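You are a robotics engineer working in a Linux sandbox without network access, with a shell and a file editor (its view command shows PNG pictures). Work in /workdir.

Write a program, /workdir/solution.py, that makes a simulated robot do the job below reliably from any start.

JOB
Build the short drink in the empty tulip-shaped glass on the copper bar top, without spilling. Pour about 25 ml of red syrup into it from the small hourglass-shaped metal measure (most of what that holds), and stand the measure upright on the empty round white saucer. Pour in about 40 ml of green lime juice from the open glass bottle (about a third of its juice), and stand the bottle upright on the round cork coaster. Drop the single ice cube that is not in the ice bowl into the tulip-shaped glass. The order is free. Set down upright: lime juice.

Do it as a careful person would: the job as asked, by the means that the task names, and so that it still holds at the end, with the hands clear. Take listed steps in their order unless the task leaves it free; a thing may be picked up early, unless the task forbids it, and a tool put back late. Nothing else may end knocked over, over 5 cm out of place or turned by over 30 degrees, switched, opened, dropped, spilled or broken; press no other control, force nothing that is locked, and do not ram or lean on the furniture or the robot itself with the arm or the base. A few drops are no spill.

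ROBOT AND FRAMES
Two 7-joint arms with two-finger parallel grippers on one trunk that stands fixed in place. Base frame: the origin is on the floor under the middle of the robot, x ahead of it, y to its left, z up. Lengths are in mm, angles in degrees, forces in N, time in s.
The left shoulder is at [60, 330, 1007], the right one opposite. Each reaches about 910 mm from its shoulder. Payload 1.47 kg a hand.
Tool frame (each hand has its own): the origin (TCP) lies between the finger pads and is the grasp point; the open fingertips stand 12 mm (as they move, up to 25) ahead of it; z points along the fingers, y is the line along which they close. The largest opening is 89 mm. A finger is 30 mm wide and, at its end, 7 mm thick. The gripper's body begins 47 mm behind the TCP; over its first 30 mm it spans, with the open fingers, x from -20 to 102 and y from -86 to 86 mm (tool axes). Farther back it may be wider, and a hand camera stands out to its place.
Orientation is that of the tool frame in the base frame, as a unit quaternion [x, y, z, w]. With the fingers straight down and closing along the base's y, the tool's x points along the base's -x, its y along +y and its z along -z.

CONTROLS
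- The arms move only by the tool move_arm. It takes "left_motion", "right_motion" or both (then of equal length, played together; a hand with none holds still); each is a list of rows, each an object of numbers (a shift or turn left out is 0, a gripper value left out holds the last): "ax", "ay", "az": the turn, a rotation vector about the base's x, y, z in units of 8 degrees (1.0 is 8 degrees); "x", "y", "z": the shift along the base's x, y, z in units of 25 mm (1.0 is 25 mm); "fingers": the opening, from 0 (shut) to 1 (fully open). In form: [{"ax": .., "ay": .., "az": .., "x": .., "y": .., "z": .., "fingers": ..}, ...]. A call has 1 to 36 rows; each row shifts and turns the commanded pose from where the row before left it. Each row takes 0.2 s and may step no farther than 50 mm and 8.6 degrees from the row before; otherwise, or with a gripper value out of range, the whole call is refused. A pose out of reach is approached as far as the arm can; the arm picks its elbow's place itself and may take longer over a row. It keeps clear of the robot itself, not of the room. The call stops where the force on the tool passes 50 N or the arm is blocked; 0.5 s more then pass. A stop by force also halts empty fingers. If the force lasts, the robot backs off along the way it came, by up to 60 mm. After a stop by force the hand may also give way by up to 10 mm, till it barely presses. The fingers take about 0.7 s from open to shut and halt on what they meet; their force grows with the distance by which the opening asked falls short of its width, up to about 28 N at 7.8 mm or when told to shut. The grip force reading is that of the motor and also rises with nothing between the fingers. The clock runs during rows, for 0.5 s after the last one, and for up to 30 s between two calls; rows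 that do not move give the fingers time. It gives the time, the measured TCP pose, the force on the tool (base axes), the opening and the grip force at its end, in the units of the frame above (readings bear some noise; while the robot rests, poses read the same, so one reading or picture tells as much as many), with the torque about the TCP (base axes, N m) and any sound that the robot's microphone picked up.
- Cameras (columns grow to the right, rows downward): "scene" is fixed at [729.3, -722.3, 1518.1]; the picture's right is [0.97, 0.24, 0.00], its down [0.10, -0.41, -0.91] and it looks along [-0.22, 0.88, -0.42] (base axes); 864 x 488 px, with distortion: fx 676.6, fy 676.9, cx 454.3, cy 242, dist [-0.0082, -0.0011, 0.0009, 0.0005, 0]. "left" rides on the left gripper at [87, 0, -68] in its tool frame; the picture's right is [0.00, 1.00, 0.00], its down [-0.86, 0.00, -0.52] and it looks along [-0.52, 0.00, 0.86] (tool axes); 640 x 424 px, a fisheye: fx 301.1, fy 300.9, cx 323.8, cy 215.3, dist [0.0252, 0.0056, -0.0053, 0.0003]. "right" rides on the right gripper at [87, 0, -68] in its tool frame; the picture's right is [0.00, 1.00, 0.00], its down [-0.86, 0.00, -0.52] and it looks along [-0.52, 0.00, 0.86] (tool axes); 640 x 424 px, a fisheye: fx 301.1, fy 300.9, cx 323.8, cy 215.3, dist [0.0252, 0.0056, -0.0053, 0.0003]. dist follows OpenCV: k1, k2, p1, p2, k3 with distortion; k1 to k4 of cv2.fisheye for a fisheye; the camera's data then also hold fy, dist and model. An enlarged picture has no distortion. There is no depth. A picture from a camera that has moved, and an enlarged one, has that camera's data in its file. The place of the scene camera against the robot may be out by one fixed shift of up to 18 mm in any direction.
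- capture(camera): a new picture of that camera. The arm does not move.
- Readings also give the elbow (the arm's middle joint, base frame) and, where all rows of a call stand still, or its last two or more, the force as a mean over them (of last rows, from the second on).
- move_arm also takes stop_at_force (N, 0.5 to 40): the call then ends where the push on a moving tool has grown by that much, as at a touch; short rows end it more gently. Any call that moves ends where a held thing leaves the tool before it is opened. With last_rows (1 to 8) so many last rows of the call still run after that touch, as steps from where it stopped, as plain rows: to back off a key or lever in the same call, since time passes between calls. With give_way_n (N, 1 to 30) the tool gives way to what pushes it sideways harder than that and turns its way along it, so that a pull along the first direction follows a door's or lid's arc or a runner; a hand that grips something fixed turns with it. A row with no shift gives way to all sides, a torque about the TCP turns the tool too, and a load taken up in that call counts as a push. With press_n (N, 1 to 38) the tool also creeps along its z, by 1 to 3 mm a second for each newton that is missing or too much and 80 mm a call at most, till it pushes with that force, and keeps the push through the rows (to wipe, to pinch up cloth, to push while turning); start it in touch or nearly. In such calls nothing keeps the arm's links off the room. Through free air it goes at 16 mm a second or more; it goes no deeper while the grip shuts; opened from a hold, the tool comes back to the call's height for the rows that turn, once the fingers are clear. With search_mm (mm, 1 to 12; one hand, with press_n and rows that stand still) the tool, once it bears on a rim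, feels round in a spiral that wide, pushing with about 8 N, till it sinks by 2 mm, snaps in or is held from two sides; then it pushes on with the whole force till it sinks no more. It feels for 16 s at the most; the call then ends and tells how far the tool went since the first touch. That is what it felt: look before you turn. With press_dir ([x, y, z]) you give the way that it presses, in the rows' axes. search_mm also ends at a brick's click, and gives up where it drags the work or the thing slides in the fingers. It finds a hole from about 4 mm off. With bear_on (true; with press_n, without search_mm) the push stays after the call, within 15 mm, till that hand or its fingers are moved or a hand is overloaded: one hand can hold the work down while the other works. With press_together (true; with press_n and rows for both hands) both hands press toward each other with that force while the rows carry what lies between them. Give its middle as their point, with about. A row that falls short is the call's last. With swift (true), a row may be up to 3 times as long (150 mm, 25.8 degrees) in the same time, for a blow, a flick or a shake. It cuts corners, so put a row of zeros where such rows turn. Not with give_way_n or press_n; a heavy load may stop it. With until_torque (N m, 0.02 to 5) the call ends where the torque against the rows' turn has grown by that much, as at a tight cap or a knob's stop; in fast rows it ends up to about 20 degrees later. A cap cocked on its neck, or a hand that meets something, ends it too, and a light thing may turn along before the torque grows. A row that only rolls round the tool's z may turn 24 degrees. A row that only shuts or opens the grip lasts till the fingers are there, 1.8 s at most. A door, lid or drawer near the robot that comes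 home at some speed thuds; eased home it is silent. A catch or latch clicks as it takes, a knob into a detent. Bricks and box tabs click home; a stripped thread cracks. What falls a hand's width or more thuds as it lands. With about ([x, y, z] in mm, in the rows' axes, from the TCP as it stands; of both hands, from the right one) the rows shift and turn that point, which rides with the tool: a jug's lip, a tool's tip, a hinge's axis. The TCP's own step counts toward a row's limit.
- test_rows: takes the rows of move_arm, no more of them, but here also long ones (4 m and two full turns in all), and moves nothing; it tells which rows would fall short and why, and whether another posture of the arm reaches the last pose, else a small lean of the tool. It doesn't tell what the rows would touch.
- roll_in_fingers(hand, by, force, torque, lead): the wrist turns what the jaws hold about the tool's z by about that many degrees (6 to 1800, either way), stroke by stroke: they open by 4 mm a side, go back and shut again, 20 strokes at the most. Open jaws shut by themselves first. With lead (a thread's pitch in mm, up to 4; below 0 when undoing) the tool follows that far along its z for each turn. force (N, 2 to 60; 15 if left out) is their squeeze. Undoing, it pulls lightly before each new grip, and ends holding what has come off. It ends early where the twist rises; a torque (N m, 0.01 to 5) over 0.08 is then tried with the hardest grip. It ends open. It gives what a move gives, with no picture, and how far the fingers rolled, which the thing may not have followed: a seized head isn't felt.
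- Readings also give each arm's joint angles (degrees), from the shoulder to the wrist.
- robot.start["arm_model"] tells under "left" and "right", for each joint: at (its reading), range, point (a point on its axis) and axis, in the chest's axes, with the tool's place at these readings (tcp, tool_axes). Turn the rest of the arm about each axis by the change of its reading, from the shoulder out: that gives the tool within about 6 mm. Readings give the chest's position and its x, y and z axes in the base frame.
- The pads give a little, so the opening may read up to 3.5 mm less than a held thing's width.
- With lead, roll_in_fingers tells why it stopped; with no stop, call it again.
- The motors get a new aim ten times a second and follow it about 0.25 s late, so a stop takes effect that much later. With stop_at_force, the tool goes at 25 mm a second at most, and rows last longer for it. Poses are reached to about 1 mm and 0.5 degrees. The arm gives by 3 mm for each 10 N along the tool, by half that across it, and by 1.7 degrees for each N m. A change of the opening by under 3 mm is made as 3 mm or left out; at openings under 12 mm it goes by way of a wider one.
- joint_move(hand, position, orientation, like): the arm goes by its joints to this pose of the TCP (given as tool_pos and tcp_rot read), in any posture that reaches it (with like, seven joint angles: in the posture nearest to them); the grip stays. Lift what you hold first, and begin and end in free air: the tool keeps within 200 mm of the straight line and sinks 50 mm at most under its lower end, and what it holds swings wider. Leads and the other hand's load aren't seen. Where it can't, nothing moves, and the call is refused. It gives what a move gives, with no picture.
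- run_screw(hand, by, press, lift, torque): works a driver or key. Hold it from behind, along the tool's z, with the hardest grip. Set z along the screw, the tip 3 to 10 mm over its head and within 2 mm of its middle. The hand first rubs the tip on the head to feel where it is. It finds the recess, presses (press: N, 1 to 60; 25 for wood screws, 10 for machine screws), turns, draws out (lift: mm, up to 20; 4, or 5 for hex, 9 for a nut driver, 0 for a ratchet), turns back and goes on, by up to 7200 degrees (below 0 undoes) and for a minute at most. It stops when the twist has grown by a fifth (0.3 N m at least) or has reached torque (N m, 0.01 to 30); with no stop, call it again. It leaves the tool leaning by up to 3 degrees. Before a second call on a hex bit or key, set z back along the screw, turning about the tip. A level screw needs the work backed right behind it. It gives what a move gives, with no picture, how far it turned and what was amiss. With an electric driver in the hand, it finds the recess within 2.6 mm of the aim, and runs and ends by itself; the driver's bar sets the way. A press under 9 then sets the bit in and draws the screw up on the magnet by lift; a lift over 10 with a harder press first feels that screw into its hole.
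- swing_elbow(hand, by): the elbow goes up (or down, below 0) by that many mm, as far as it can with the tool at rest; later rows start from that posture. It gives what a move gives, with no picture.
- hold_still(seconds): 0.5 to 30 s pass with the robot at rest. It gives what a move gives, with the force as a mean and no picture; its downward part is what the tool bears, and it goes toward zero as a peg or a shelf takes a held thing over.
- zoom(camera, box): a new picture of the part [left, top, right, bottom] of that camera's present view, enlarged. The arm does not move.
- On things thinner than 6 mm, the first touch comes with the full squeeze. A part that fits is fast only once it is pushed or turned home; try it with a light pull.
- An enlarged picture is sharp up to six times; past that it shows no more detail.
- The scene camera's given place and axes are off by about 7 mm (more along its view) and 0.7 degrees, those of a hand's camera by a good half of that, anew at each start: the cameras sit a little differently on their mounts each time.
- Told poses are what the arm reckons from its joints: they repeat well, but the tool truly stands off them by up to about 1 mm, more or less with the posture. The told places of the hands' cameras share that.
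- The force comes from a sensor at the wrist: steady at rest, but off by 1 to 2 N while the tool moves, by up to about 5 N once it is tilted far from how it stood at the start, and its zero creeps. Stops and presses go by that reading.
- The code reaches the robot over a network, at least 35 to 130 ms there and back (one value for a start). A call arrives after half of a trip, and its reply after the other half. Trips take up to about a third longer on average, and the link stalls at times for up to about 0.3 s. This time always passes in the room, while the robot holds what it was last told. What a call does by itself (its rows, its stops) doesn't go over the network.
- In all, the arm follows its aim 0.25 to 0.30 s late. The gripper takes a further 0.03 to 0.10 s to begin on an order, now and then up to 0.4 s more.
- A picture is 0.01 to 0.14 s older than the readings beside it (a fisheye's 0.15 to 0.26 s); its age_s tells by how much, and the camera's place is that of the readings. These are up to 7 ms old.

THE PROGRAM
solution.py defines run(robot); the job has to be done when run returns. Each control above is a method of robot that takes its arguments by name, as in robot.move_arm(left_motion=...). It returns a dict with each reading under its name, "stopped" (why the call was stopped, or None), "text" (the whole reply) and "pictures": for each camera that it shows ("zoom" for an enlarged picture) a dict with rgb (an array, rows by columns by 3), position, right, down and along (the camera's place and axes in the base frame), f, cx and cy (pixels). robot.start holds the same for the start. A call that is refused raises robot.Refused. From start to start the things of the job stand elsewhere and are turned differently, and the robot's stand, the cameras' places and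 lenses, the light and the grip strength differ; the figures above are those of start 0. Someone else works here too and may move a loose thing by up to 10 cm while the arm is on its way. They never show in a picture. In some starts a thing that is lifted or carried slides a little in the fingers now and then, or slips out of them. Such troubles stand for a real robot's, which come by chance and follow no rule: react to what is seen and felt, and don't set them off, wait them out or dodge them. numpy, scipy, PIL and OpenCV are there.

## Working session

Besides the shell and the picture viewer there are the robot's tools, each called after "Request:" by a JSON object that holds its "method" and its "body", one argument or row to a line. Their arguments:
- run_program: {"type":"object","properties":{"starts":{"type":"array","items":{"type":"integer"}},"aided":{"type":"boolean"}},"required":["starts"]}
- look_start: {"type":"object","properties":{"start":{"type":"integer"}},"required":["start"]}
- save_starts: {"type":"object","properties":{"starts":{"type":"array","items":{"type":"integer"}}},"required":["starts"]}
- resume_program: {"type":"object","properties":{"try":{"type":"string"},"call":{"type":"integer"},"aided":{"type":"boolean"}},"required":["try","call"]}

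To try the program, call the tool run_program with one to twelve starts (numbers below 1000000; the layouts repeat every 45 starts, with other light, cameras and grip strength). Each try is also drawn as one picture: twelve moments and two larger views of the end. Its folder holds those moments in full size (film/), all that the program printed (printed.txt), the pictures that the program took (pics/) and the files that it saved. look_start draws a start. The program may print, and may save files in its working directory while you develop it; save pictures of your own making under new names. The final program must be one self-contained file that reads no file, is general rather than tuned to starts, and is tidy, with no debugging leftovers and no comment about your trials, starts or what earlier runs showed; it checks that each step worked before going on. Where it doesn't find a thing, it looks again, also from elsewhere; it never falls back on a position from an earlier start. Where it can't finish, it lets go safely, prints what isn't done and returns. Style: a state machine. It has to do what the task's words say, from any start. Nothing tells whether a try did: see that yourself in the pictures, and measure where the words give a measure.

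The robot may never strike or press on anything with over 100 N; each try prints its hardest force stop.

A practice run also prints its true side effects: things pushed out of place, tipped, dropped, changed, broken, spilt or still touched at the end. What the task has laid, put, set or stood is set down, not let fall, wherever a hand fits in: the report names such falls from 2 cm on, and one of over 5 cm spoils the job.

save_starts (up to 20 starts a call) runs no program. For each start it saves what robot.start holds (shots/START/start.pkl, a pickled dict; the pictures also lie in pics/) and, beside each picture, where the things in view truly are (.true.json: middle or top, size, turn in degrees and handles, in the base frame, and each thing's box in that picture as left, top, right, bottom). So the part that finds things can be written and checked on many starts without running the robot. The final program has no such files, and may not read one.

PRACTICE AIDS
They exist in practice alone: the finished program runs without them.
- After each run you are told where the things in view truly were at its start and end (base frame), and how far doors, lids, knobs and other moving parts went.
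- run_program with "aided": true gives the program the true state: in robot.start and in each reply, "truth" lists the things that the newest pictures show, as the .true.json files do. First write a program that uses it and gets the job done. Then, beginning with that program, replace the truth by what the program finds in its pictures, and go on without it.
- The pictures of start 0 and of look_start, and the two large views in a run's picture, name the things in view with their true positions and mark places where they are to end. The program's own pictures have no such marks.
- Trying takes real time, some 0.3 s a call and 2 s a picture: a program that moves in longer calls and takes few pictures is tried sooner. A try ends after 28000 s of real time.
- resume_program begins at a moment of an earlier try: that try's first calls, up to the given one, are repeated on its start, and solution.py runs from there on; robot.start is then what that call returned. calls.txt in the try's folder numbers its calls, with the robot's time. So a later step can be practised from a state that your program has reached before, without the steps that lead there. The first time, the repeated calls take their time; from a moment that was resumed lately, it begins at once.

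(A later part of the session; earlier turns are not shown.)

```bash
cd /workdir; cat parts/a_head.py parts/b_things.py
```

```text
"""Builds a short drink: syrup from the measure, lime juice from the bottle, one ice cube.

The hand cameras survey the bar top, a sampling planner picks the arm, the grasp and the way
for each step, and the free hand watches the level in the glass while the other one pours.
Lengths are in mm, volumes in ml, angles in degrees (joint angles in radians).
"""
import heapq
import itertools
from contextlib import suppress
from dataclasses import dataclass, replace
from enum import Enum, auto
from functools import cached_property

import cv2
import numpy as np
from scipy import ndimage, optimize
from scipy.spatial import cKDTree
from scipy.spatial.transform import Rotation

HANDS = ("left", "right")
OTHER = dict(zip(HANDS, HANDS[::-1]))
TABLE = 940.0                       # height of the bar top
TABLE_FRONT = 310.0                 # nothing of the bar lies nearer to the robot
TALLEST = 265.0                     # nothing on the bar top is taller
STAND_HEIGHT = 6.0                  # of the coaster, and of the well of the saucer
UP = np.array([0.0, 0.0, 1.0])
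MAX_OPENING = 89.0


class Trouble(Exception):
    """A step did not work out."""


class NoWay(Trouble):
    """No free way was found for an arm."""


# ---------------------------------------------------------------- geometry

def unit(v):
    return v / np.linalg.norm(v, axis=-1, keepdims=True)


def heading(yaw, pitch=0.0):
    """Unit vectors with this compass direction that point `pitch` below the level."""
    a, p = np.broadcast_arrays(np.radians(yaw), np.radians(pitch))
    return np.stack([np.cos(a) * np.cos(p), np.sin(a) * np.cos(p), -np.sin(p)], -1)


def bearing(v):
    return np.degrees(np.arctan2(v[..., 1], v[..., 0]))


def wrap(angle):
    return (angle + 180.0) % 360.0 - 180.0


def tool_axes(yaw, pitch):
    """Tool orientation: fingers along the heading, closing level, camera on top."""
    z, x = heading(yaw, pitch), heading(yaw, np.asarray(pitch) - 90.0)
    return np.stack([x, np.cross(z, x), z], -1)


def turn(rotvec):
    """Rotation matrices of rotation vectors given in degrees."""
    rotvec = np.asarray(rotvec, float)
    flat = Rotation.from_rotvec(rotvec.reshape(-1, 3), degrees=True).as_matrix()
    return flat.reshape(rotvec.shape + (3,))


def turn_between(start, end):
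    """Rotation vectors (degrees, base axes) that take one orientation to the other."""
    m = end @ np.swapaxes(start, -1, -2)
    return Rotation.from_matrix(m.reshape(-1, 3, 3)).as_rotvec(degrees=True).reshape(m.shape[:-1])


def apply(matrix, v):
    return (matrix @ v[..., None])[..., 0]


def as_balls(centres, radii):
    """A list of balls (x, y, z, radius)."""
    return np.concatenate([centres, np.broadcast_to(radii, centres.shape[:-1])[..., None]], -1).reshape(-1, 4)


def on_table(xy, height=0.0):
    xy = np.asarray(xy, float)
    return np.concatenate([xy, (np.zeros(xy.shape[:-1]) + TABLE + height)[..., None]], -1)


# ---------------------------------------------------------------- the things of the job

@dataclass(frozen=True)
class Shape:
    """A thing that is round about its upright axis; profiles are (height, radius) pairs."""
    outside: tuple
    inside: tuple = ()

    @property
    def height(self):
        return self.outside[-1][0]

    @property
    def radius(self):
        return max(r for _, r in self.outside)

    @property
    def rim(self):
        return self.outside[-1][1]

    def radius_at(self, z):
        return np.interp(z, *np.transpose(self.outside))

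    def bore_at(self, z):
        return np.interp(z, *np.transpose(self.inside))

    def _slices(self):
        edges = np.linspace(self.inside[0][0], self.height, 401)
        z = (edges[1:] + edges[:-1]) / 2
        return edges, z, self.bore_at(z), edges[1] - edges[0]

    def volume_at(self, level):
        edges, _, r, dz = self._slices()
        return np.interp(level, edges, np.r_[0, np.cumsum(np.pi * r * r * dz)]) / 1000

    def level_of(self, volume):
        edges = self._slices()[0]
        return np.interp(volume, self.volume_at(edges), edges)

    def holds(self, tilt):
        """What stays inside at this tilt."""
        _, z, r, dz = self._slices()
        slope = np.tan(np.radians(np.clip(tilt, 0.01, 89.99)))
        dry = np.clip((self.inside[-1][1] - (self.height - z) / slope) / r, -1, 1)
        return float(np.sum(r * r * (np.arccos(dry) - dry * np.sqrt(1 - dry * dry))) * dz / 1000)

    def tilt_for(self, volume):
        """The tilt at which this much stays inside."""
        tilts = np.arange(90.0, -0.1, -0.25)
        return float(np.interp(volume, [self.holds(t) for t in tilts], tilts))

    def skin(self, spacing, around):
        """Points on the outside, from the middle of the foot, with the axis as z."""
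        z = np.linspace(0, self.height, int(np.ceil(self.height / spacing)) + 1)[:, None, None]
        rings = self.radius_at(z) * heading(np.arange(around) * 360.0 / around) + z * UP
        return np.r_[np.zeros((1, 3)), rings.reshape(-1, 3)]

    def ring(self, z):
        """Points round the outside at this height."""
        return self.radius_at(z) * heading(np.arange(0, 360, 45.0)) + z * UP

    def lines(self, eye):
        """Points and directions of the lines that it shows to an eye: its rim, its foot and its two sides."""
        points, directions = [], []
        for z, radius in (self.outside[-1], self.outside[0]):
            angles = np.linspace(0, 360, int(2.5 * radius), endpoint=False)
            points.append(radius * heading(angles) + z * UP)
            directions.append(heading(angles + 90.0))
        z = np.arange(2.0, self.height - 1.0, 3.0)
        radius, slope = self.radius_at(z), self.radius_at(z + 0.5) - self.radius_at(z - 0.5)
        cosine = (radius + slope * (eye[2] - z)) / np.hypot(*eye[:2])
        z, radius, slope, cosine = (values[np.abs(cosine) < 0.9, None] for values in (z, radius, slope, cosine))
        for side in (-1, 1):
            out = heading(bearing(eye) + side * np.degrees(np.arccos(cosine[:, 0])))
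            points.append(radius * out + z * UP)
            directions.append(slope * out + UP)
        return np.concatenate(points), np.concatenate(directions)

    @cached_property
    def _distances(self):
        out, z = np.meshgrid(np.arange(200.0), np.arange(300.0), indexing="ij")
        free = (z > self.height) | (out > self.radius_at(z))
        cavity = (z > self.inside[0][0]) & (out < self.bore_at(z) - 0.5) if self.inside else False
        return [ndimage.distance_transform_edt(mask).astype(np.float32) for mask in (free, free | cavity)]

    def distance(self, foot, points, hollow=False):
        """How far points are from this thing, as a solid or as a vessel, with its foot at that place."""
        out = np.hypot(points[..., 0] - foot[0], points[..., 1] - foot[1])
        return self._distances[hollow][np.minimum(out + 0.5, 199).astype(np.int32),
                                       np.clip(points[..., 2] - foot[2] + 0.5, 0, 299).astype(np.int32)]


class Cube(Shape):
    """A cube, which counts as round where only the room that it takes matters."""

    def lines(self, eye):
        half, steps = self.height / 2, np.linspace(-0.8, 0.8, 12)[:, None]
        points, directions = [], []
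        for a, b in itertools.combinations(np.r_[np.eye(3), -np.eye(3)], 2):
            if a @ b == 0 and max((eye - half * UP) @ a, (eye - half * UP) @ b) > half:
                points.append(half * (UP + a + b + steps * np.cross(a, b)))
                directions.append(np.tile(np.cross(a, b), (len(steps), 1)))
        return np.concatenate(points), np.concatenate(directions)


SHAPES = {
    "glass": Shape(((0, 23), (6, 24), (12, 30), (22, 34), (40, 31.5), (68, 25), (86, 27), (110, 35)),
                   ((8, 20), (13, 28), (22, 32), (40, 29.5), (68, 23), (86, 25), (110, 33.3))),
    "measure": Shape(((0, 19.5), (31, 9), (34, 9), (88, 22)), ((35, 8.2), (88, 21.2))),
    "bottle": Shape(((0, 35.5), (79, 35.5), (148, 22.5), (155, 25), (169, 25)),
                    ((5, 33.3), (79, 33.3), (148, 20.3), (155, 22), (169, 22))),
    "cube": Cube(((0, 17), (25, 17))),
    "coaster": Shape(((0, 50), (6, 50))),
    "saucer": Shape(((0, 35), (20, 75)), ((6, 31), (20, 72))),
}


@dataclass(frozen=True)
class Grip:
    """A way to hold a thing. Pairs are ranges that the planner draws from."""
    lowest: tuple       # height on the thing of the lower edge of the pads
    pitch: tuple        # how far the fingers point below the level
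    ahead: tuple        # how far the thing's axis lies ahead of the TCP
    opening: tuple      # of the fingers on their way in
    width: float        # of the thing between the pads
    cost: float         # of choosing it
    suits: bool = True  # whether the thing's task can be done in this hold, or it can only be moved


@dataclass(frozen=True)
class Pour:
    """What is poured from a vessel, and how."""
    amount: float
    most_tilt: float
    sides: dict         # ways that it may be tipped, from the heading of the fingers, with their costs
    lip_path: tuple     # (tilt, how far the lip is then short of the middle of the glass) pairs


@dataclass(frozen=True)
class Task:
    """Where a thing is to go, and how it can be held."""
    stand: str
    stand_heights: tuple    # range for the height of its foot, over that of the stand, when it is let go
    stand_slack: float      # how far from the middle of the stand it may be put
    grips: tuple
    sag: float = 0.0        # room kept under it, in case it sinks in the fingers


POURS = {
    "measure": Pour(25.0, 62.0, {0.0: 0.0, -20.0: 0.7, 20.0: 0.7}, ((0, 0), (25, -3), (40, 0), (62, 8))),
    "bottle": Pour(40.0, 94.0, {-90.0: 0.0, 90.0: 0.0}, ((0, 10), (90, 10))),
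}
TASKS = {
    "cube": Task("glass", (88.0, 112.0), 0.0, (Grip((8, 8), (45, 90), (10, 14), (46, 64), 26.0, 0.0),)),
    "measure": Task("saucer", (6.0, 6.0), 4.0, (Grip((64, 66), (8, 70), (7, 13), (58, 72), 43.0, 0.0),
                                                Grip((18.5, 18.5), (22, 40), (5, 12), (40, 66), 27.0, 6.0),
                                                Grip((66, 66), (60, 90), (6, 12), (58, 72), 43.0, 1.0, False))),
    "bottle": Task("coaster", (6.0, 6.0), 8.0, (Grip((38, 48), (9, 25), (4, 9), (89, 89), 71.0, 0.0),
                                                Grip((132, 132), (0, 90), (4, 11), (66, 80), 50.0, 1.0, False)), 12.0),
}
```

```bash
cd /workdir; cat parts/i_job.py
```

```text
# ---------------------------------------------------------------- one hold of a thing

class Hold:
    """Carries out one move: takes the thing up, carries it, tips it and lets it go, with the other hand watching."""

    def __init__(self, rig, scout, room, move):
        self.rig, self.scout, self.room = rig, scout, room
        self.name, self.pours, self.spot, self.hand, self.plan = move.name, move.pours, move.spot, move.hand, move.plan
        self.hint, self.watcher, self.origin = move.plan, OTHER[move.hand], room.things[move.name]
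        self.width = None       # between the fingers, while the thing is off its support
        self.retreat = None     # the opening and the place that get the hand clear, while it is round a standing thing
        self.trail = []         # the places of its foot, and the headings of the hand, that it has been carried through
        self.corrections = 0

    def planner(self, effort=0.3):
        room = replace(self.room, other=self.rig.outline(self.watcher))
        return Planner(self.rig.arms[self.hand], room, effort, self.hint)

    def present(self):
        """The plan, to be continued from where the arm is now."""
        place, rot = self.rig.pose(self.hand)
        return Batch(self.plan, q=self.rig.joints(self.hand)[None], cost=np.zeros(1),
                     at=place + self.plan["foot"] @ rot.T, yaw=bearing(rot[None, :, 1]) + 90.0)

    def replan(self, pours, spot):
        """Plans the rest of the move anew; tells whether there is a way."""
        for effort in (0.3, 1.5):
            planner, plans = self.planner(effort), self.present()
            plans = planner.set_downs(planner.pours(plans, self.name) if pours else plans, self.name, spot)
            if len(plans):
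                self.plan = self.hint = plans.best()
                return True
        return False

    def reach(self):
        """Takes the open hand near the thing and makes sure that it is there."""
        plan, opening = self.plan, self.plan["opening"][0]
        self.rig.fingers(self.hand, opening, opening)
        self.rig.travel(self.hand, plan["ready_q"][0], self.planner().room)
        foot, yaw = confirm(self.scout.capture(self.hand), self.name, self.origin, self.room.cube_yaw, 6.0)
        self.origin = self.room.things[self.name] = (self.origin + foot) / 2
        plan["grasp_yaw"] = plan["grasp_yaw"] + yaw - self.room.cube_yaw
        self.plan = self.planner().approaches(plan, self.name, self.rig.joints(self.hand))
        if not len(self.plan):
            raise NoWay(f"no free way in to the {self.name}")

    def grasp(self):
        place, rot = upright_pose(self.plan, self.origin, self.plan["grasp_yaw"])
        ready, opening, width = place + self.plan["way_in"], self.plan["opening"][0], self.plan["width"][0]
        self.retreat = opening, ready
        self.rig.glide(self.hand, ready, rot, CAREFUL)
        self.rig.glide(self.hand, place, rot, CAREFUL)
        self.rig.fingers(self.hand, *np.arange(min(width + 9.0, opening), width - 9.0, -3.2), 0.0, 0.0)
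        if abs(self.rig.opening(self.hand) - width) > 5.0:
            raise Trouble(f"the fingers did not close on the {self.name}")
        self.width, self.retreat = self.rig.opening(self.hand), None
        self.trail.append((self.origin + HOVER * UP, self.plan["grasp_yaw"]))
        self.glide(place + HOVER * UP, rot, self.pace())

    def pace(self):
        return BRIMFUL if self.name == "measure" else STEADY

    def glide(self, places, rots, pace):
        self.rig.glide(self.hand, places, rots, pace)
        if abs(self.rig.opening(self.hand) - self.width) > 5.0:
            raise Trouble(f"the {self.name} slipped in the fingers")

    def carry(self, step):
        """Carries the thing along a planned way, coming to rest at each corner."""
        places, rots = (np.concatenate(part) for part in zip(*carry_keys(self.plan, step)))
        for leg in (slice(1, 2), slice(2, 4), slice(4, 5)):
            self.glide(places[leg], rots[leg], self.pace())
            self.trail += zip(self.plan[step + "_feet"][0, leg], self.plan[step + "_yaws"].T[leg])

    def watch(self, name, heights, places=(), rots=()):
        """Has the other hand look at a thing at these heights, past this arm as it is now and at these poses to come.

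        Gives the thing's foot as that hand's camera has it.
        """
        arm, foot, postures = self.rig.arms[self.hand], self.room.things[name], self.rig.joints(self.hand)[None]
        if len(places):
            postures = np.r_[postures, arm.follow(postures, places[None], rots[None])[0][0, len(places) // 3 - 1::len(places) // 3]]
        centres, radii, tcp, tool = arm.body(postures, self.rig.opening(self.hand))
        load = tcp[:, None] + held_points(self.plan, self.name)[0] @ np.swapaxes(tool, 1, 2)
        balls = np.r_[as_balls(centres, radii), as_balls(load, 8.0)]
        outlines = np.concatenate([arm.outline(postures), as_balls(load.mean(1), 100.0)[:, None]], 1)
        targets = foot + np.concatenate([SHAPES[name].ring(height) for height in heights])
        self.scout.watch(self.watcher, targets, self.room.without(name, self.name), balls, outlines)
        return confirm(self.close_up(name), name, foot, slack=10.0)[0]

    def close_up(self, name):
        shape = SHAPES[name]
        return self.scout.close_up(self.watcher, self.room.things[name] + shape.height / 2 * UP, 40.0 + shape.radius)

    def rest_watcher(self):
        load = np.r_[self.rig.pose(self.hand)[0] + 30.0 * UP, 110.0]
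        self.scout.rest(self.watcher, replace(self.scout.sky, other=np.r_[self.rig.outline(self.hand), [load]]))

    def correct(self, bias):
        """Takes a slide in the fingers into the plan, if the watching camera shows one; tells whether it did."""
        (place, rot), foot = self.rig.pose(self.hand), self.plan["foot"][0]
        view = self.scout.close_up(self.watcher, place + rot @ foot + SHAPES[self.name].height / 2 * UP, 130.0)
        seen, swing, match = fit_held(view, self.name, place + bias, rot, foot)
        if match < 0.25 or self.corrections > 1 or (abs(swing) < 5.0 and np.linalg.norm(seen - foot) < 9.0):
            return False
        self.plan.update(foot=seen[None], pitch=self.plan["pitch"] + swing)
        self.corrections += 1
        return True

    def tipped(self, tilts):
        places, rots = pour_poses(self.plan, self.name, self.room.things["glass"], tilts)
        return places[0], rots[0]

    def tip(self, start, end, pace):
        self.glide(*self.tipped(np.linspace(start, end, 13)[1:]), pace)

    def set_down(self):
        """Lowers the thing till it bears, and lets go."""
        place, rot = upright_pose(self.plan, self.plan["stand_at"], self.plan["stand_yaw"])
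        self.rig.lower(self.hand, place[0], rot[0])
        self.let_go()

    def let_go(self):
        self.room.things[self.name] = self.plan["stand_at"][0]
        self.width, self.retreat = None, (self.plan["release"][0], self.rig.pose(self.hand)[0] + self.plan["way_out"])
        self.back_off()

    def back_off(self):
        (opening, place), width = self.retreat, self.rig.opening(self.hand)
        self.rig.fingers(self.hand, *np.minimum([width + 3.0, width + 7.0, opening, opening], opening))
        self.retreat = None
        self.rig.glide(self.hand, place, self.rig.pose(self.hand)[1][None], CAREFUL)

    def put_back(self):
        """Takes the thing back the way that it came, higher if the fingers tell that it has sunk, and stands it down."""
        shape, width = SHAPES[self.name], self.rig.opening(self.hand)
        held_at = -self.plan["foot"][0] @ tool_axes(0.0, self.plan["pitch"][0])[2]
        heights = np.arange(held_at, shape.height)
        sunk = heights[np.argmin(np.abs(2 * shape.radius_at(heights) - width))] - held_at if abs(width - self.width) > 3.0 else 0.0
        self.width = width
        self.rig.shift(self.hand, sunk * UP, self.pace())
        while self.trail:
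            foot, yaw = self.trail[-1]
            self.glide(*upright_pose(self.plan, foot + sunk * UP, yaw), self.pace())
            self.trail.pop()
        self.plan.update(stand_at=self.origin[None], stand_yaw=self.plan["grasp_yaw"], release=self.plan["opening"],
                         way_out=self.plan["way_in"])
        self.set_down()

    def abandon(self):
        """Ends the move after a setback, with the hand empty and clear."""
        if self.width is not None:
            self.rig.wait(1.0)
            if self.rig.opening(self.hand) > 12.0:
                self.rest_watcher()
                self.put_back()
            else:
                place = self.rig.pose(self.hand)[0]
                self.room.things[self.name] = on_table(self.present()["at"][0, :2])
                self.width, self.retreat = None, (self.plan["opening"][0], place + self.plan["way_in"])
        if self.retreat is not None:
            self.back_off()


# ---------------------------------------------------------------- the job

class State(Enum):
    SURVEY = auto()
    PLAN = auto()
    TAKE = auto()
    BRING = auto()
    POUR = auto()
    DELIVER = auto()
    STAND = auto()
    DROP = auto()
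    RECOVER = auto()
    GIVE_UP = auto()
    DONE = auto()


class Job:
    """The state machine: each state is the method of that name, which gives the next state or raises Trouble."""

    MOST_SETBACKS = 7

    def __init__(self, robot):
        self.rig = Rig(robot)
        self.scout = Scout(self.rig)
        self.room, self.moves, self.hold = None, [], None
        self.to_pour, self.to_stand = list(POURS), set(TASKS)
        self.before = {"measure": 0.0}      # what the glass held before each vessel was first tipped
        self.level = 0.0                    # of the drink, as it was last seen

    def run(self):
        state, setbacks = State.SURVEY, 0
        while state is not State.DONE:
            try:
                state = getattr(self, state.name.lower())()
            except Trouble as trouble:
                print(f"Setback in state {state.name}: {trouble}.")
                setbacks += 1
                state = State.RECOVER if setbacks < self.MOST_SETBACKS else State.GIVE_UP

    def survey(self):
        """Finds the things and the clutter, from other places again while something is missing."""
        last, found = self.room.things if self.room else {}, {}
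        for scatter in (1.0, 2.0, 2.0):
            sweep = Sweep(self.scout.survey(scatter))
            for name in (name for name in LOOKS if not found.get(name)):
                let_go_in_glass = name == "cube" and name in last and np.hypot(*(last[name] - last["glass"])[:2]) < 40.0
                if let_go_in_glass and found["glass"] and sweep.cube_in(found["glass"][0], self.level):
                    self.to_stand.discard(name)
                if name != "cube" or name in self.to_stand:
                    stands = [found[stand][0] for stand in ("coaster", "saucer") if name in POURS and found[stand]]
                    found[name] = sweep.find(name, stands, last.get(name))
                else:
                    found.pop(name, None)
            if all(found.values()):
                break
        else:
            raise Trouble("not found: " + ", ".join(name for name in found if not found[name]))
        things = {name: foot for name, (foot, _) in found.items()}
        self.room = Room(Room.field_of(sweep.clutter(things)), things, found.get("cube", (None, 0.0))[1])
        for name in POURS:
            stands = name not in self.to_pour and np.hypot(*(things[name] - things[TASKS[name].stand])[:2]) < 15.0
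            self.to_stand = self.to_stand - {name} if stands else self.to_stand | {name}
        return State.PLAN if self.to_stand else State.DONE

    def plan(self):
        resting = {hand: self.rig.outline(hand) for hand in HANDS}
        for effort in (1.0, 2.5):
            self.moves = plan_moves(self.rig.arms, self.room, resting, self.to_pour, self.to_stand, effort)
            if self.moves:
                return State.TAKE
        raise NoWay("no way was found to do the job")

    def take(self):
        self.hold = Hold(self.rig, self.scout, self.room, self.moves.pop(0))
        self.hold.reach()
        self.hold.grasp()
        return State.BRING if self.hold.pours else State.DELIVER

    def bring(self):
        """Brings the vessel to the glass, in a posture from which it can be tipped."""
        hold = self.hold
        for _ in range(3):
            if not hold.replan(True, hold.spot):
                break
            hold.carry("pour")
            if len(hold.planner().tips(hold.present(), hold.name)):
                return State.POUR
        raise NoWay(f"no way to pour from the {hold.name}")

    def pour(self):
        """Pours while the other hand's camera gauges the drink."""
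        hold, pour = self.hold, POURS[self.hold.name]
        glass = hold.watch("glass", (20.0, 38.0), *hold.tipped(np.linspace(0, pour.most_tilt, 13)[1:]))
        if hold.correct(glass - self.room.things["glass"]):
            hold.rest_watcher()
            return State.BRING

        def missing():
            self.level = drink_level(hold.close_up("glass"), glass, DRINK_COLOURS[hold.name])
            drink = SHAPES["glass"].volume_at(self.level)
            if hold.name == "bottle" and drink == 0:
                raise Trouble("the drink does not show")
            return pour.amount + self.before.setdefault(hold.name, drink) - drink

        short = (self.pour_syrup if hold.name == "measure" else self.pour_juice)(missing)
        if short > 0.2 * pour.amount:
            raise Trouble(f"the {hold.name} gave about {short:.0f} ml too little")
        self.to_pour.remove(hold.name)
        hold.rest_watcher()
        return State.DELIVER

    def pour_syrup(self, missing):
        """Tips the measure at a stroke, as syrup would creep down its side; tells how much is still missing."""
        hold, shape, pour = self.hold, SHAPES["measure"], POURS["measure"]
        short = missing()
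        keeps = shape.holds(0.0) - (pour.amount - short)
        for _ in range(3):
            if short < 4.0:
                break
            keeps -= short
            tilt = min(shape.tilt_for(keeps) + 1.0, pour.most_tilt)
            try:
                self.rig.play(hold.hand, *hold.tipped(tilt * np.array([0.13, 0.42, 0.74, 1.0])), swift=True)
                self.rig.wait(1.5)
            finally:
                hold.tip(tilt, 0.0, BRISK)
            self.rig.wait(1.0)
            short = missing()
            if self.level == 0:
                raise Trouble("the syrup does not show in the glass")
        return short

    def pour_juice(self, missing):
        """Tips the bottle in short pours, each a little farther, and gauges the drink at rest between them."""
        hold, most, pause, tilt = self.hold, POURS["bottle"].most_tilt, 79.0, 83.0
        short = missing()
        try:
            hold.tip(0.0, pause, STEADY)
            while short > 3.5 and tilt < most:
                tilt = min(tilt + np.clip(short / 15.0, 0.5, 1.4), most)
                try:
                    hold.tip(pause, tilt, GENTLE)
                    self.rig.wait(2.5)
                finally:
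                    hold.tip(tilt, pause, CAREFUL)
                short = missing()
        finally:
            hold.tip(pause, 0.0, BRISK)
        return short

    def deliver(self):
        """Carries the thing to over its stand, or a spot."""
        if not self.hold.replan(False, self.hold.spot):
            raise NoWay(f"no way on with the {self.hold.name}")
        self.hold.carry("stand")
        return State.DROP if self.hold.name == "cube" and self.hold.spot is None else State.STAND

    def stand(self):
        hold, stand = self.hold, TASKS[self.hold.name].stand
        if hold.spot is None:
            hold.watch(stand, (SHAPES[stand].height,))
            hold.rest_watcher()
        hold.set_down()
        foot, yaw = confirm(self.scout.capture(hold.hand), hold.name, self.room.things[hold.name], hold.plan["stand_yaw"][0], 10.0)
        if hold.name == "cube":
            self.room = replace(self.room, cube_yaw=yaw)
        return self.finish()

    def drop(self):
        hold = self.hold
        place, rot = upright_pose(hold.plan, hold.plan["stand_at"], hold.plan["stand_yaw"])
        glass = hold.watch("glass", (38.0,), *(path[0] for path in pose_path([(place, rot), (place + hold.plan["way_out"], rot)], [3])))
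        before = drink_top(hold.close_up("glass"), glass, self.level)
        hold.glide(place, rot, CAREFUL)
        hold.let_go()
        self.rig.wait(1.0)
        change = np.abs(drink_top(hold.close_up("glass"), glass, self.level) - before).max(1)
        if np.mean(change > 0.2) < CUBE_SHARE:
            raise Trouble("the cube does not show in the glass")
        del self.room.things["cube"]
        hold.rest_watcher()
        return self.finish()

    def finish(self):
        """Ends a move that has worked."""
        if self.hold.spot is None:
            self.to_stand.remove(self.hold.name)
        self.hold = None
        self.rest()
        return State.TAKE if self.moves else State.DONE

    def rest(self):
        for hand in HANDS:
            self.scout.rest(hand, replace(self.room or self.scout.sky, other=self.rig.outline(OTHER[hand])))

    def recover(self):
        if self.hold:
            self.hold.abandon()
            self.hold = None
        self.rest()
        return State.SURVEY

    def give_up(self):
        with suppress(Trouble):
            self.recover()
        left = [f"pouring from the {name}" for name in self.to_pour]
        left += [f"getting the {name} to the {TASKS[name].stand}" for name in TASKS if name in self.to_stand]
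        print("Not done: " + (", ".join(left) or "checking the result") + ".")
        return State.DONE


def run(robot):
    Job(robot).run()
```

```bash
cd /workdir; cat parts/c_arm.py parts/e_rig.py
```

```text
# ---------------------------------------------------------------- the arms and the room they need

def fingertip(opening):
    """How far the fingertips stand ahead of the TCP."""
    return np.interp(opening, [22, 44, 71, 89], [25, 24, 19, 12])


def hand_balls(opening):
    """Centres (tool frame) and radii of balls that cover the hand at these openings."""
    half, tip = np.asarray(opening, float) / 2, fingertip(opening)
    out, back = np.interp(opening, [0, 44, 89], [46, 64, 78]), np.interp(opening, [0, 44, 89], [-44, -51, -70])
    balls = [(94, 0, -83, 20), (60, 0, -106, 12), (0, 0, -160, 44), (-42, 0, -94, 17), (-42, 0, -108, 17)]
    for side in (-1, 1):
        balls += [(x, side * (half + y), tip - z, r) for x in (-9, 9) for y, z, r in ((5, 5, 6), (7, 21, 8))]
        balls += [(0, side * (half + 13), tip - 45, 14), (0, side * (half + 12 + out) / 2, (tip - 45 + back) / 2, 13),
                  (0, side * out, back, 11), (0, side * 22, -90, 31), (0, side * 14, -125, 36)]
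        balls += [(x, side * y, z, 15) for x in (-10, 10) for y, z in ((13, -61), (39, -56))]
    centres = np.stack([np.stack(np.broadcast_arrays(x, y, z, half)[:3], -1) for x, y, z, _ in balls], -2)
    return centres.astype(float), np.array([ball[3] for ball in balls], float)


class Arm:
    """Kinematics of one arm, for many postures at once."""

    TURN_LENGTH = 200.0     # mm of error that a radian of error counts for
    # Balls that cover the links of the right arm: joint, place from it in the zero posture, radius.
    LINKS = np.array([
        (1, 0, 62, 10, 70), (1, 0, 66, 100, 66), (1, 0, 0, 150, 54), (1, 0, 0, 205, 54),
        (2, 8, 4, -42, 55), (2, 52, 24, 0, 55),
        (3, 0, -30, 0, 54), (3, 0, -73, 0, 55), (3, -40, -72, 45, 55), (3, -76, -70, 84, 56), (3, -78, -8, 90, 56),
        (3, -78, 0, 142, 53), (3, -78, 0, 190, 52),
        (4, 0, -10, -112, 52), (4, 0, -46, -72, 48), (4, 0, -50, -30, 47), (4, 0, -48, 6, 48),
        (5, 0, 14, 0, 48), (5, -40, 10, 2, 48), (5, -76, 0, 4, 48), (5, -76, 0, 50, 45)])
    UPPER, OUTER = slice(0, 4), slice(12, 26)       # the balls of the upper arm, and from the wrist to the hand

    def __init__(self, model, chest, rng):
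        self.rng = rng
        self.low, self.high = np.radians(model["range"]).T
        self.high[5] = min(self.high[5], np.radians(155.0))     # short of folding the hand onto the forearm
        self._take_as_zero(np.array(model["point"]) + chest, unit(np.array(model["axis"])), np.array(model["tcp"]) + chest,
                           Rotation.from_matrix(np.array(model["tool_axes"]).T).as_matrix())
        self._take_as_zero(*self.forward(-np.radians(model["at"])))
        self.shoulder = self.points[0]
        self.link_places = self.LINKS[:, 1:4] * [1.0, -np.sign(self.shoulder[1]), 1.0]      # the left arm is its mirror image
        self.seeds, keys = map(np.concatenate, zip(*(self._draw_seeds(10000) for _ in range(15))))
        self.seed_index = cKDTree(keys)

    def _draw_seeds(self, count):
        """Postures over the bar top to start a search from, and the keys of their poses."""
        seeds = self.rng.uniform(self.low + 0.2, self.high - 0.2, (count, 7))
        points, _, _, tool = self.forward(seeds)
        usable = (points[:, 3, 2] > self.shoulder[2] - 20) & (points[:, 6, 2] > TABLE) & (points[:, 6, 0] > 50)
        return seeds[usable], self._pose_key(points[usable, 6], tool[usable])

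    def _take_as_zero(self, points, axes, tcp, tool):
        self.points, self.axes, self.tcp, self.tool = points, axes, tcp, tool
        self.cross = np.cross(np.eye(3), axes[:, None])

    @staticmethod
    def _pose_key(flange, tool):
        return np.c_[flange - 97.0 * tool[:, :, 2], 150.0 * tool[:, :, 2], 60.0 * tool[:, :, 0]]

    def frames(self, q):
        """The point on each joint, and the orientation of the link behind it."""
        angle = q[..., None, None]
        rots = np.eye(3) + np.sin(angle) * self.cross + (1 - np.cos(angle)) * (self.cross @ self.cross)
        points = np.empty(q.shape + (3,))
        points[..., 0, :] = self.points[0]
        for i in range(1, 7):
            points[..., i, :] = points[..., i - 1, :] + rots[..., i - 1, :, :] @ (self.points[i] - self.points[i - 1])
            rots[..., i, :, :] = rots[..., i - 1, :, :] @ rots[..., i, :, :]
        return points, rots

    def _tool_pose(self, points, rots):
        return points[..., 6, :] + rots[..., 6, :, :] @ (self.tcp - self.points[6]), rots[..., 6, :, :] @ self.tool

    def forward(self, q):
        """Joint points, joint axes, tool place and tool orientation."""
        points, rots = self.frames(q)
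        return (points, apply(rots, self.axes), *self._tool_pose(points, rots))

    def step(self, q, place, rot, damping):
        """The least joint step toward a tool pose, and the error before it."""
        points, axes, tcp, tool = self.forward(q)
        twist = np.cross(np.swapaxes(tool, -1, -2), np.swapaxes(rot, -1, -2)).sum(-2) / 2
        sine = np.linalg.norm(twist, axis=-1, keepdims=True)
        angle = np.arctan2(sine, ((tool * rot).sum((-1, -2))[..., None] - 1) / 2)
        error = np.concatenate([place - tcp, self.TURN_LENGTH * twist * angle / np.maximum(sine, 1e-9)], -1)
        jac = np.concatenate([np.cross(axes, tcp[..., None, :] - points), self.TURN_LENGTH * axes], -1)
        gram = np.swapaxes(jac, -1, -2) @ jac + damping ** 2 * np.eye(6)
        return (jac @ np.linalg.solve(gram, error[..., None]))[..., 0], np.linalg.norm(error, axis=-1)

    def swung(self, q, by):
        """The postures with the elbow swung a little, by so many degrees of joint travel, the tool at rest."""
        points, axes, tcp, _ = self.forward(q)
        jac = np.concatenate([np.cross(axes, tcp[..., None, :] - points), self.TURN_LENGTH * axes], -1)
        return q + np.radians(by) * np.linalg.svd(jac)[0][..., 6]

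    @staticmethod
    def cramp(q):
        """A cost for postures that joint moves are loath to take: far folded, the upper arm plumb or far askew."""
        lean, fold = np.degrees(q[..., 1]), np.degrees(q[..., 3])
        askew = np.hypot(lean * np.sin(q[..., 0]), np.minimum(lean * np.cos(q[..., 0]), 0))
        return np.maximum([fold - 150.0, 10.0 - np.abs(lean), askew - 38.0], 0).sum(0) / 4.0

    def solve(self, place, rot, q=None):
        """Postures for tool poses, near q or else drawn by chance, and which of them are good."""
        if q is None:
            near = self.seed_index.query(self._pose_key(place - 150.0 * rot[:, :, 2], rot), k=12)[1]
            q = self.seeds[near[np.arange(len(near)), self.rng.integers(0, 12, len(near))]]
        for damping in [40.0] * 4 + [12.0] * 4 + [3.0] * 5:
            dq, error = self.step(q, place, rot, damping)
            dq *= np.minimum(1, 0.6 / np.maximum(np.abs(dq).max(-1, keepdims=True), 1e-9))
            q = np.clip(q + dq, self.low + 0.15, self.high - 0.15)
        return q, error < 0.5

    def follow(self, q, places, rots):
        """The postures along tool paths, and the strain of each: 1 at a limit or a singular spot."""
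        postures, strain = [], np.zeros(len(q))
        for i in range(places.shape[1]):
            before, errors = q, []
            for damping in (6.0, 3.0, 2.0):
                dq, error = self.step(q, places[:, i], rots[:, i], damping)
                q = q + np.clip(dq, -0.6, 0.6)
                errors.append(error)
            haste = np.abs(q - before).max(-1) * self.TURN_LENGTH / (errors[0] + 3.0)
            play = np.minimum(q - self.low, self.high - q).min(-1)
            strain = np.max([strain, haste / 6.0, errors[-1] / 3.0, np.exp((0.1 - play) / 0.15)], 0)
            postures.append(q)
        return np.stack(postures, 1), strain

    def body(self, q, opening):
        """Centres of the balls that cover the links and the hand, their radii, and the tool pose."""
        points, rots = self.frames(q)
        tcp, tool = self._tool_pose(points, rots)
        joint = self.LINKS[:, 0]
        links = points[..., joint, :] + apply(rots[..., joint, :, :], self.link_places)
        hand, radii = hand_balls(opening)
        centres = np.concatenate([links, tcp[..., None, :] + hand @ np.swapaxes(tool, -1, -2)], -2)
        return centres, np.r_[self.LINKS[:, 4], radii], tcp, tool

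    def outline(self, q):
        """Fewer, larger balls (x, y, z, radius) that cover the arm in these postures."""
        centres, radii, tcp, tool = self.body(q, MAX_OPENING)
        count = len(self.LINKS) + 3
        centres = np.concatenate([centres[..., :count, :], (tcp - 45 * tool[..., 2])[..., None, :]], -2)
        sizes = np.broadcast_to(np.r_[radii[:count], 85.0], centres.shape[:-1])
        return np.concatenate([centres, sizes[..., None]], -1)


@dataclass(frozen=True)
class Room:
    """What stands in the way of an arm."""
    field: np.ndarray           # distances to the clutter, on a grid
    things: dict                # the things of the job: where their feet are
    cube_yaw: float = 0.0
    other: np.ndarray = None    # the outline of the other arm

    CELL, FAR = 4.0, 110.0
    LOW, HIGH = np.array([200.0, -800.0, TABLE]), np.array([1120.0, 820.0, TABLE + 340])
    GRID = [np.arange(low, high, 4.0, dtype=np.float32) for low, high in zip(LOW, HIGH)]

    @classmethod
    def field_of(cls, heights):
        """Distances to a height map that is laid on the grid."""
        field = np.full([len(axis) for axis in cls.GRID], cls.FAR, np.float32)
        for top in np.arange(10.0, heights.max() + 10, 10.0):
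            aside = cv2.distanceTransform((heights <= top - 10).astype(np.uint8), cv2.DIST_L2, 5) * cls.CELL
            above = np.maximum(cls.GRID[2] - TABLE - top, 0).astype(np.float32)
            np.minimum(field, np.sqrt(np.minimum(aside, cls.FAR)[..., None] ** 2 + above ** 2), out=field)
        return field

    def without(self, *names):
        return replace(self, things={name: foot for name, foot in self.things.items() if name not in names})

    def distance(self, points):
        nearest = np.full(points.shape[:-1], self.FAR, np.float32)
        low = (points[..., 2] < TABLE + 300) & (points[..., 0] > self.LOW[0])
        points = points[low].astype(np.float32)
        index = np.clip(((points - self.LOW) / self.CELL + 0.5).astype(np.int32), 0, np.array(self.field.shape) - 1)
        found = self.field[tuple(index.T)]
        for name, foot in self.things.items():
            found = np.minimum(found, SHAPES[name].distance(foot, points))
        nearest[low] = found
        return nearest

    def spare(self, arm, q, opening, load=None):
        """The least spare room of each posture; `load` are held points in the tool frame."""
        centres, radii, tcp, tool = arm.body(q, opening)
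        link = np.arange(len(radii)) < len(arm.LINKS)
        x, y, z = np.moveaxis(centres, -1, 0)
        clutter = self.distance(centres) - radii - np.where(link, 8.0, 4.0)
        table = np.hypot(np.maximum(TABLE_FRONT - x, 0), np.maximum(z - TABLE, 0)) - radii
        post = np.minimum(np.minimum(np.hypot(x, y) - 70.0, z - 800.0), x + 165.0) - radii      # and the space behind
        x, y, z, outer = x[..., arm.OUTER], y[..., arm.OUTER], z[..., arm.OUTER], radii[arm.OUTER]
        stands = np.sqrt((x - 60.0) ** 2 + (np.abs(y) - 330.0) ** 2 + np.maximum(z - 1060.0, 0) ** 2) - 120.0 - outer
        fold = np.linalg.norm(centres[..., arm.OUTER, None, :] - centres[..., None, arm.UPPER, :], axis=-1)
        fold = (fold - radii[arm.UPPER]).min(-1) - outer - 8.0
        table = np.where(link, table - 8.0, 6.0 * (table - 2.0))
        spare = np.min([gaps.min(-1) for gaps in (clutter, table, post, stands, fold)], 0)
        if load is not None:
            spare = np.minimum(spare, self.distance(tcp[..., None, :] + load @ np.swapaxes(tool, -1, -2)).min(-1) - 3.0)
        if self.other is not None:
            mine, theirs = arm.outline(q), self.other.reshape(-1, 4)
            squared = (mine[..., :3] ** 2).sum(-1)[..., None] + (theirs[:, :3] ** 2).sum(-1) - 2 * mine[..., :3] @ theirs[:, :3].T
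            apart = (np.sqrt(np.maximum(squared, 0)) - theirs[:, 3]).min(-1) - mine[..., 3]
            spare = np.minimum(spare, apart.min(-1) - 25.0)
        return spare


# ---------------------------------------------------------------- moving the robot

PLUMB = np.radians(8.0)     # joint moves do not stop where the upper arm is more upright than this
CAMERA_AT = np.array([87.0, 0.0, -68.0])
CAMERA_DIP = 31.0       # the hand camera looks this much below the fingers
CAMERA_AXES = np.array([[0.0, 1.0, 0.0], [-0.857, 0.0, -0.515], [-0.515, 0.0, 0.857]])    # right, down, along


@dataclass(frozen=True)
class Pace:
    """Limits of a move; a degree of turn counts for `lever` mm."""
    speed: float
    acceleration: float
    lever: float


BRISK, STEADY = Pace(200.0, 600.0, 6.0), Pace(130.0, 150.0, 5.0)
CAREFUL, GENTLE, BRIMFUL = Pace(70.0, 250.0, 4.0), Pace(30.0, 40.0, 4.0), Pace(90.0, 50.0, 5.0)


def joint_route(arm, room, start, goal, opening, barred):
    """Postures that lead from start to goal by free, straight joint moves, wide of the barred ones."""
    ends = room.spare(arm, np.array([start, goal]), opening)
    least = min(ends.min() - 1.0, 0.0)

    def price(a, b, steps=24):
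        a, b = np.broadcast_arrays(a, b)
        postures = a[:, None] + np.linspace(0, 1, steps)[:, None] * (b - a)[:, None]
        spare = room.spare(arm, postures, opening)
        for q in barred:
            wide = 0.8 * min(np.linalg.norm(q - start), np.linalg.norm(q - goal), 0.7)
            spare[np.linalg.norm(postures - q, axis=-1) < wide] = -np.inf
        length = np.linalg.norm((b - a) * [1.5, 1.5, 1.0, 1.0, 0.5, 0.6, 0.3], axis=1)
        return np.where(spare.min(1) > least, length * (1 + 6.0 * np.exp(-np.maximum(spare, -50.0) / 15.0).mean(1)) + 0.1, np.inf)

    for spread in (0.3, 0.5, 0.8):
        share = arm.rng.choice([0.0, 0.25, 0.5, 0.75, 1.0], (500, 1))
        vias = start + share * (goal - start) + arm.rng.normal(0, spread, (500, 7)) * arm.rng.uniform(0.2, 1, (500, 1))
        vias = np.clip(vias, arm.low + 0.15, arm.high - 0.15)
        vias = np.r_[[start, goal], vias[(room.spare(arm, vias, opening) > 20.0) & (arm.cramp(vias) < 0.5)][:200]]
        out, home = price(start, vias), price(vias, goal)
        out[0] = home[1] = 0.0
        apart = np.linalg.norm(vias[:, None] - vias, axis=-1)
        first, last = np.unravel_index(np.argsort((out[:, None] + apart + home).ravel())[:300], apart.shape)
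        total = out[first] + np.where(first == last, 0.0, price(vias[first], vias[last])) + home[last]
        for i in np.argsort(total)[:10]:
            route = np.array([start, vias[first[i]], vias[last[i]], goal])
            if np.isfinite(total[i]) and np.isfinite(price(route[:-1], route[1:], 160)).all():
                return route
    return None


class Rig:
    """The robot with its latest readings, and moves that are smooth and checked."""

    ROW_TIME, MOST_ROWS = 0.2, 36
    JOINT_STEP = np.radians([30.0, 30.0, 30.0, 30.0, 40.0, 40.0, 60.0])

    def __init__(self, robot):
        self.robot, self.state, self.rng = robot, dict(robot.start), np.random.default_rng(0)
        chest = np.array(robot.start["chest position"])
        self.arms = {hand: Arm(robot.start["arm_model"][hand], chest, self.rng) for hand in HANDS}

    def call(self, control, **arguments):
        try:
            reply = getattr(self.robot, control)(**arguments)
        except self.robot.Refused as refusal:
            raise Trouble(f"{control} was refused: {refusal}")
        self.state.update(reply)
        return reply

    def pose(self, hand):
        return np.array(self.state[f"{hand}_tool_pos"]), Rotation.from_quat(self.state[f"{hand}_tcp_rot"]).as_matrix()

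    def joints(self, hand):
        return np.radians(self.state[f"{hand}_joint angles"])

    def opening(self, hand):
        return self.state[f"{hand}_grip_width"]

    def outline(self, hand):
        return self.arms[hand].outline(self.joints(hand))

    def balls(self, hand):
        """Balls (x, y, z, radius) that cover the arm and its hand as they are now."""
        (centres, radii, _, _), (place, rot) = self.arms[hand].body(self.joints(hand), self.opening(hand)), self.pose(hand)
        centres[len(Arm.LINKS):] = place + hand_balls(self.opening(hand))[0] @ rot.T
        return np.c_[centres, radii + 2.0]

    def wait(self, seconds):
        self.call("hold_still", seconds=seconds)

    def play(self, hand, places, rots, **options):
        """One row to each of these tool poses; tells why the call stopped, if it did."""
        place, rot = self.pose(hand)
        shifts = np.diff(np.r_[[place], places], axis=0) / 25.0
        turns = turn_between(np.r_[[rot], rots[:-1]], rots) / 8.0
        rows = [dict(zip(("x", "y", "z", "ax", "ay", "az"), row)) for row in np.c_[shifts, turns].tolist()]
        return self.call("move_arm", **{f"{hand}_motion": rows}, **options)["stopped"]

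    def glide(self, hand, places, rots, pace):
        """Moves through these tool poses, easing in at the start and out at the end."""
        place, rot = self.pose(hand)
        places, rots = np.r_[[place], places], np.r_[[rot], rots]
        shifts, turns = np.diff(places, axis=0), turn_between(rots[:-1], rots[1:])
        marks = np.r_[0, np.cumsum(np.sqrt((shifts ** 2 + (pace.lever * turns) ** 2).sum(1)) + 1e-6)]
        if marks[-1] < 2.0:
            return
        parts = int(marks[-1] * 1.5 / pace.speed / (self.ROW_TIME * self.MOST_ROWS)) + 1
        length = marks[-1] / parts
        seconds = max(1.5 * length / pace.speed, np.sqrt(6.0 * length / pace.acceleration))
        s = np.linspace(0, 1, int(np.clip(np.ceil(seconds / self.ROW_TIME), 1, self.MOST_ROWS)) + 1)[1:]
        for part in range(parts):
            at = np.interp((part + s * s * (3 - 2 * s)) * length, marks, np.arange(len(marks)))
            leg = np.minimum(at.astype(int), len(shifts) - 1)
            share = (at - leg)[:, None]
            path = places[leg] + share * shifts[leg], turn(share * turns[leg]) @ rots[leg]
            stopped = self.play(hand, *path)
            place, rot = self.pose(hand)
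            if stopped or np.linalg.norm(place - path[0][-1]) > 5.0 or np.linalg.norm(turn_between(rot, path[1][-1])) > 3.0:
                raise Trouble(f"the {hand} arm did not get through: {stopped or 'out of reach'}")

    def shift(self, hand, by, pace):
        place, rot = self.pose(hand)
        self.glide(hand, [place + by], [rot], pace)

    def lower(self, hand, place, rot):
        """Lowers the tool toward this pose, or a little past it, till what it holds bears on something."""
        for _ in range(12):
            start = self.pose(hand)[0][2] - place[2]
            heights = np.arange(start - 1.5, -8.0, -1.5)[:self.MOST_ROWS, None]
            if not len(heights):
                break
            touched = self.play(hand, place + heights * UP, np.tile(rot, (len(heights), 1, 1)), stop_at_force=3.0)
            end = self.pose(hand)[0][2] - place[2]
            if touched and min(end, start - end) < 3.0:     # an early touch counts once it is felt twice
                return
        raise Trouble("nothing bears the thing that is set down")

    def fingers(self, hand, *openings):
        """Takes the fingers through these openings, one to a row."""
        rows = [{"fingers": float(np.clip(opening / MAX_OPENING, 0, 1))} for opening in openings]
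        self.call("move_arm", **{f"{hand}_motion": rows})

    def travel(self, hand, goal, room):
        """Takes the empty hand to a posture, by short joint moves along a free route."""
        arm, barred = self.arms[hand], []
        if np.abs(goal - self.joints(hand)).max() < 0.01:
            return
        for _ in range(6):
            route = joint_route(arm, room, self.joints(hand), goal, self.opening(hand), barred)
            if route is None:
                break
            stops = []
            for a, b in zip(route, route[1:]):
                steps = int(np.ceil(np.abs((b - a) / self.JOINT_STEP).max()))
                between = np.linspace(a, b, steps + 1)[1:-1]
                stops += [*between[np.abs(between[:, 1]) > PLUMB], b][:steps]
            for q in stops:
                off = self.joint_step(hand, q)
                if off > 45.0 and not (np.isfinite(off) and q is stops[-1]):
                    barred.append(q)
                    break
            else:
                return
        raise NoWay(f"no free way for the {hand} arm")

    def joint_step(self, hand, q):
        """One joint move; tells how far the arm ends from the posture that was asked for."""
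        arm = self.arms[hand]
        points, _, place, rot = arm.forward(q)
        try:
            stopped = self.call("joint_move", hand=hand, position=place.tolist(), like=np.degrees(q).tolist(),
                                orientation=Rotation.from_matrix(rot).as_quat().tolist())["stopped"]
        except Trouble:
            return np.inf
        if stopped:
            raise Trouble(f"the {hand} arm was stopped: {stopped}")
        reached = self.joints(hand)
        return max(np.linalg.norm(arm.forward(reached)[0] - points, axis=1).max(), 60.0 * np.abs(reached - q).max())


def camera_postures(arm, room, q, eyes, gaze_yaw, gaze_pitch, roll, cost):
    """Free postures, the best first, that put the hand's camera at one of these places and directions."""
    rot = turn(roll[:, None] * heading(gaze_yaw, gaze_pitch)) @ tool_axes(gaze_yaw, gaze_pitch - CAMERA_DIP)
    place = eyes - rot @ CAMERA_AT
    plans, planner = Batch(cost=cost, eye=eyes, opening=np.full(len(cost), MAX_OPENING)), Planner(arm, room)
    plans = Batch.join([planner.postures(plans, place, rot, room, near) for near in (None, q)])
    if len(plans):
        play = np.minimum(plans["q"] - arm.low, arm.high - plans["q"]).min(1)
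        spare, straight_wrist = room.spare(arm, plans["q"], MAX_OPENING), np.clip(0.6 - plans["q"][:, 5], 0, 0.6)
        plans["cost"] = (plans["cost"] + np.linalg.norm(plans["q"] - q, axis=1) + np.exp((0.2 - play) / 0.15)
                         + arm.cramp(plans["q"]) + 7.0 * straight_wrist + 3.0 * np.exp(-spare / 20.0))
    return plans.best(5)
```

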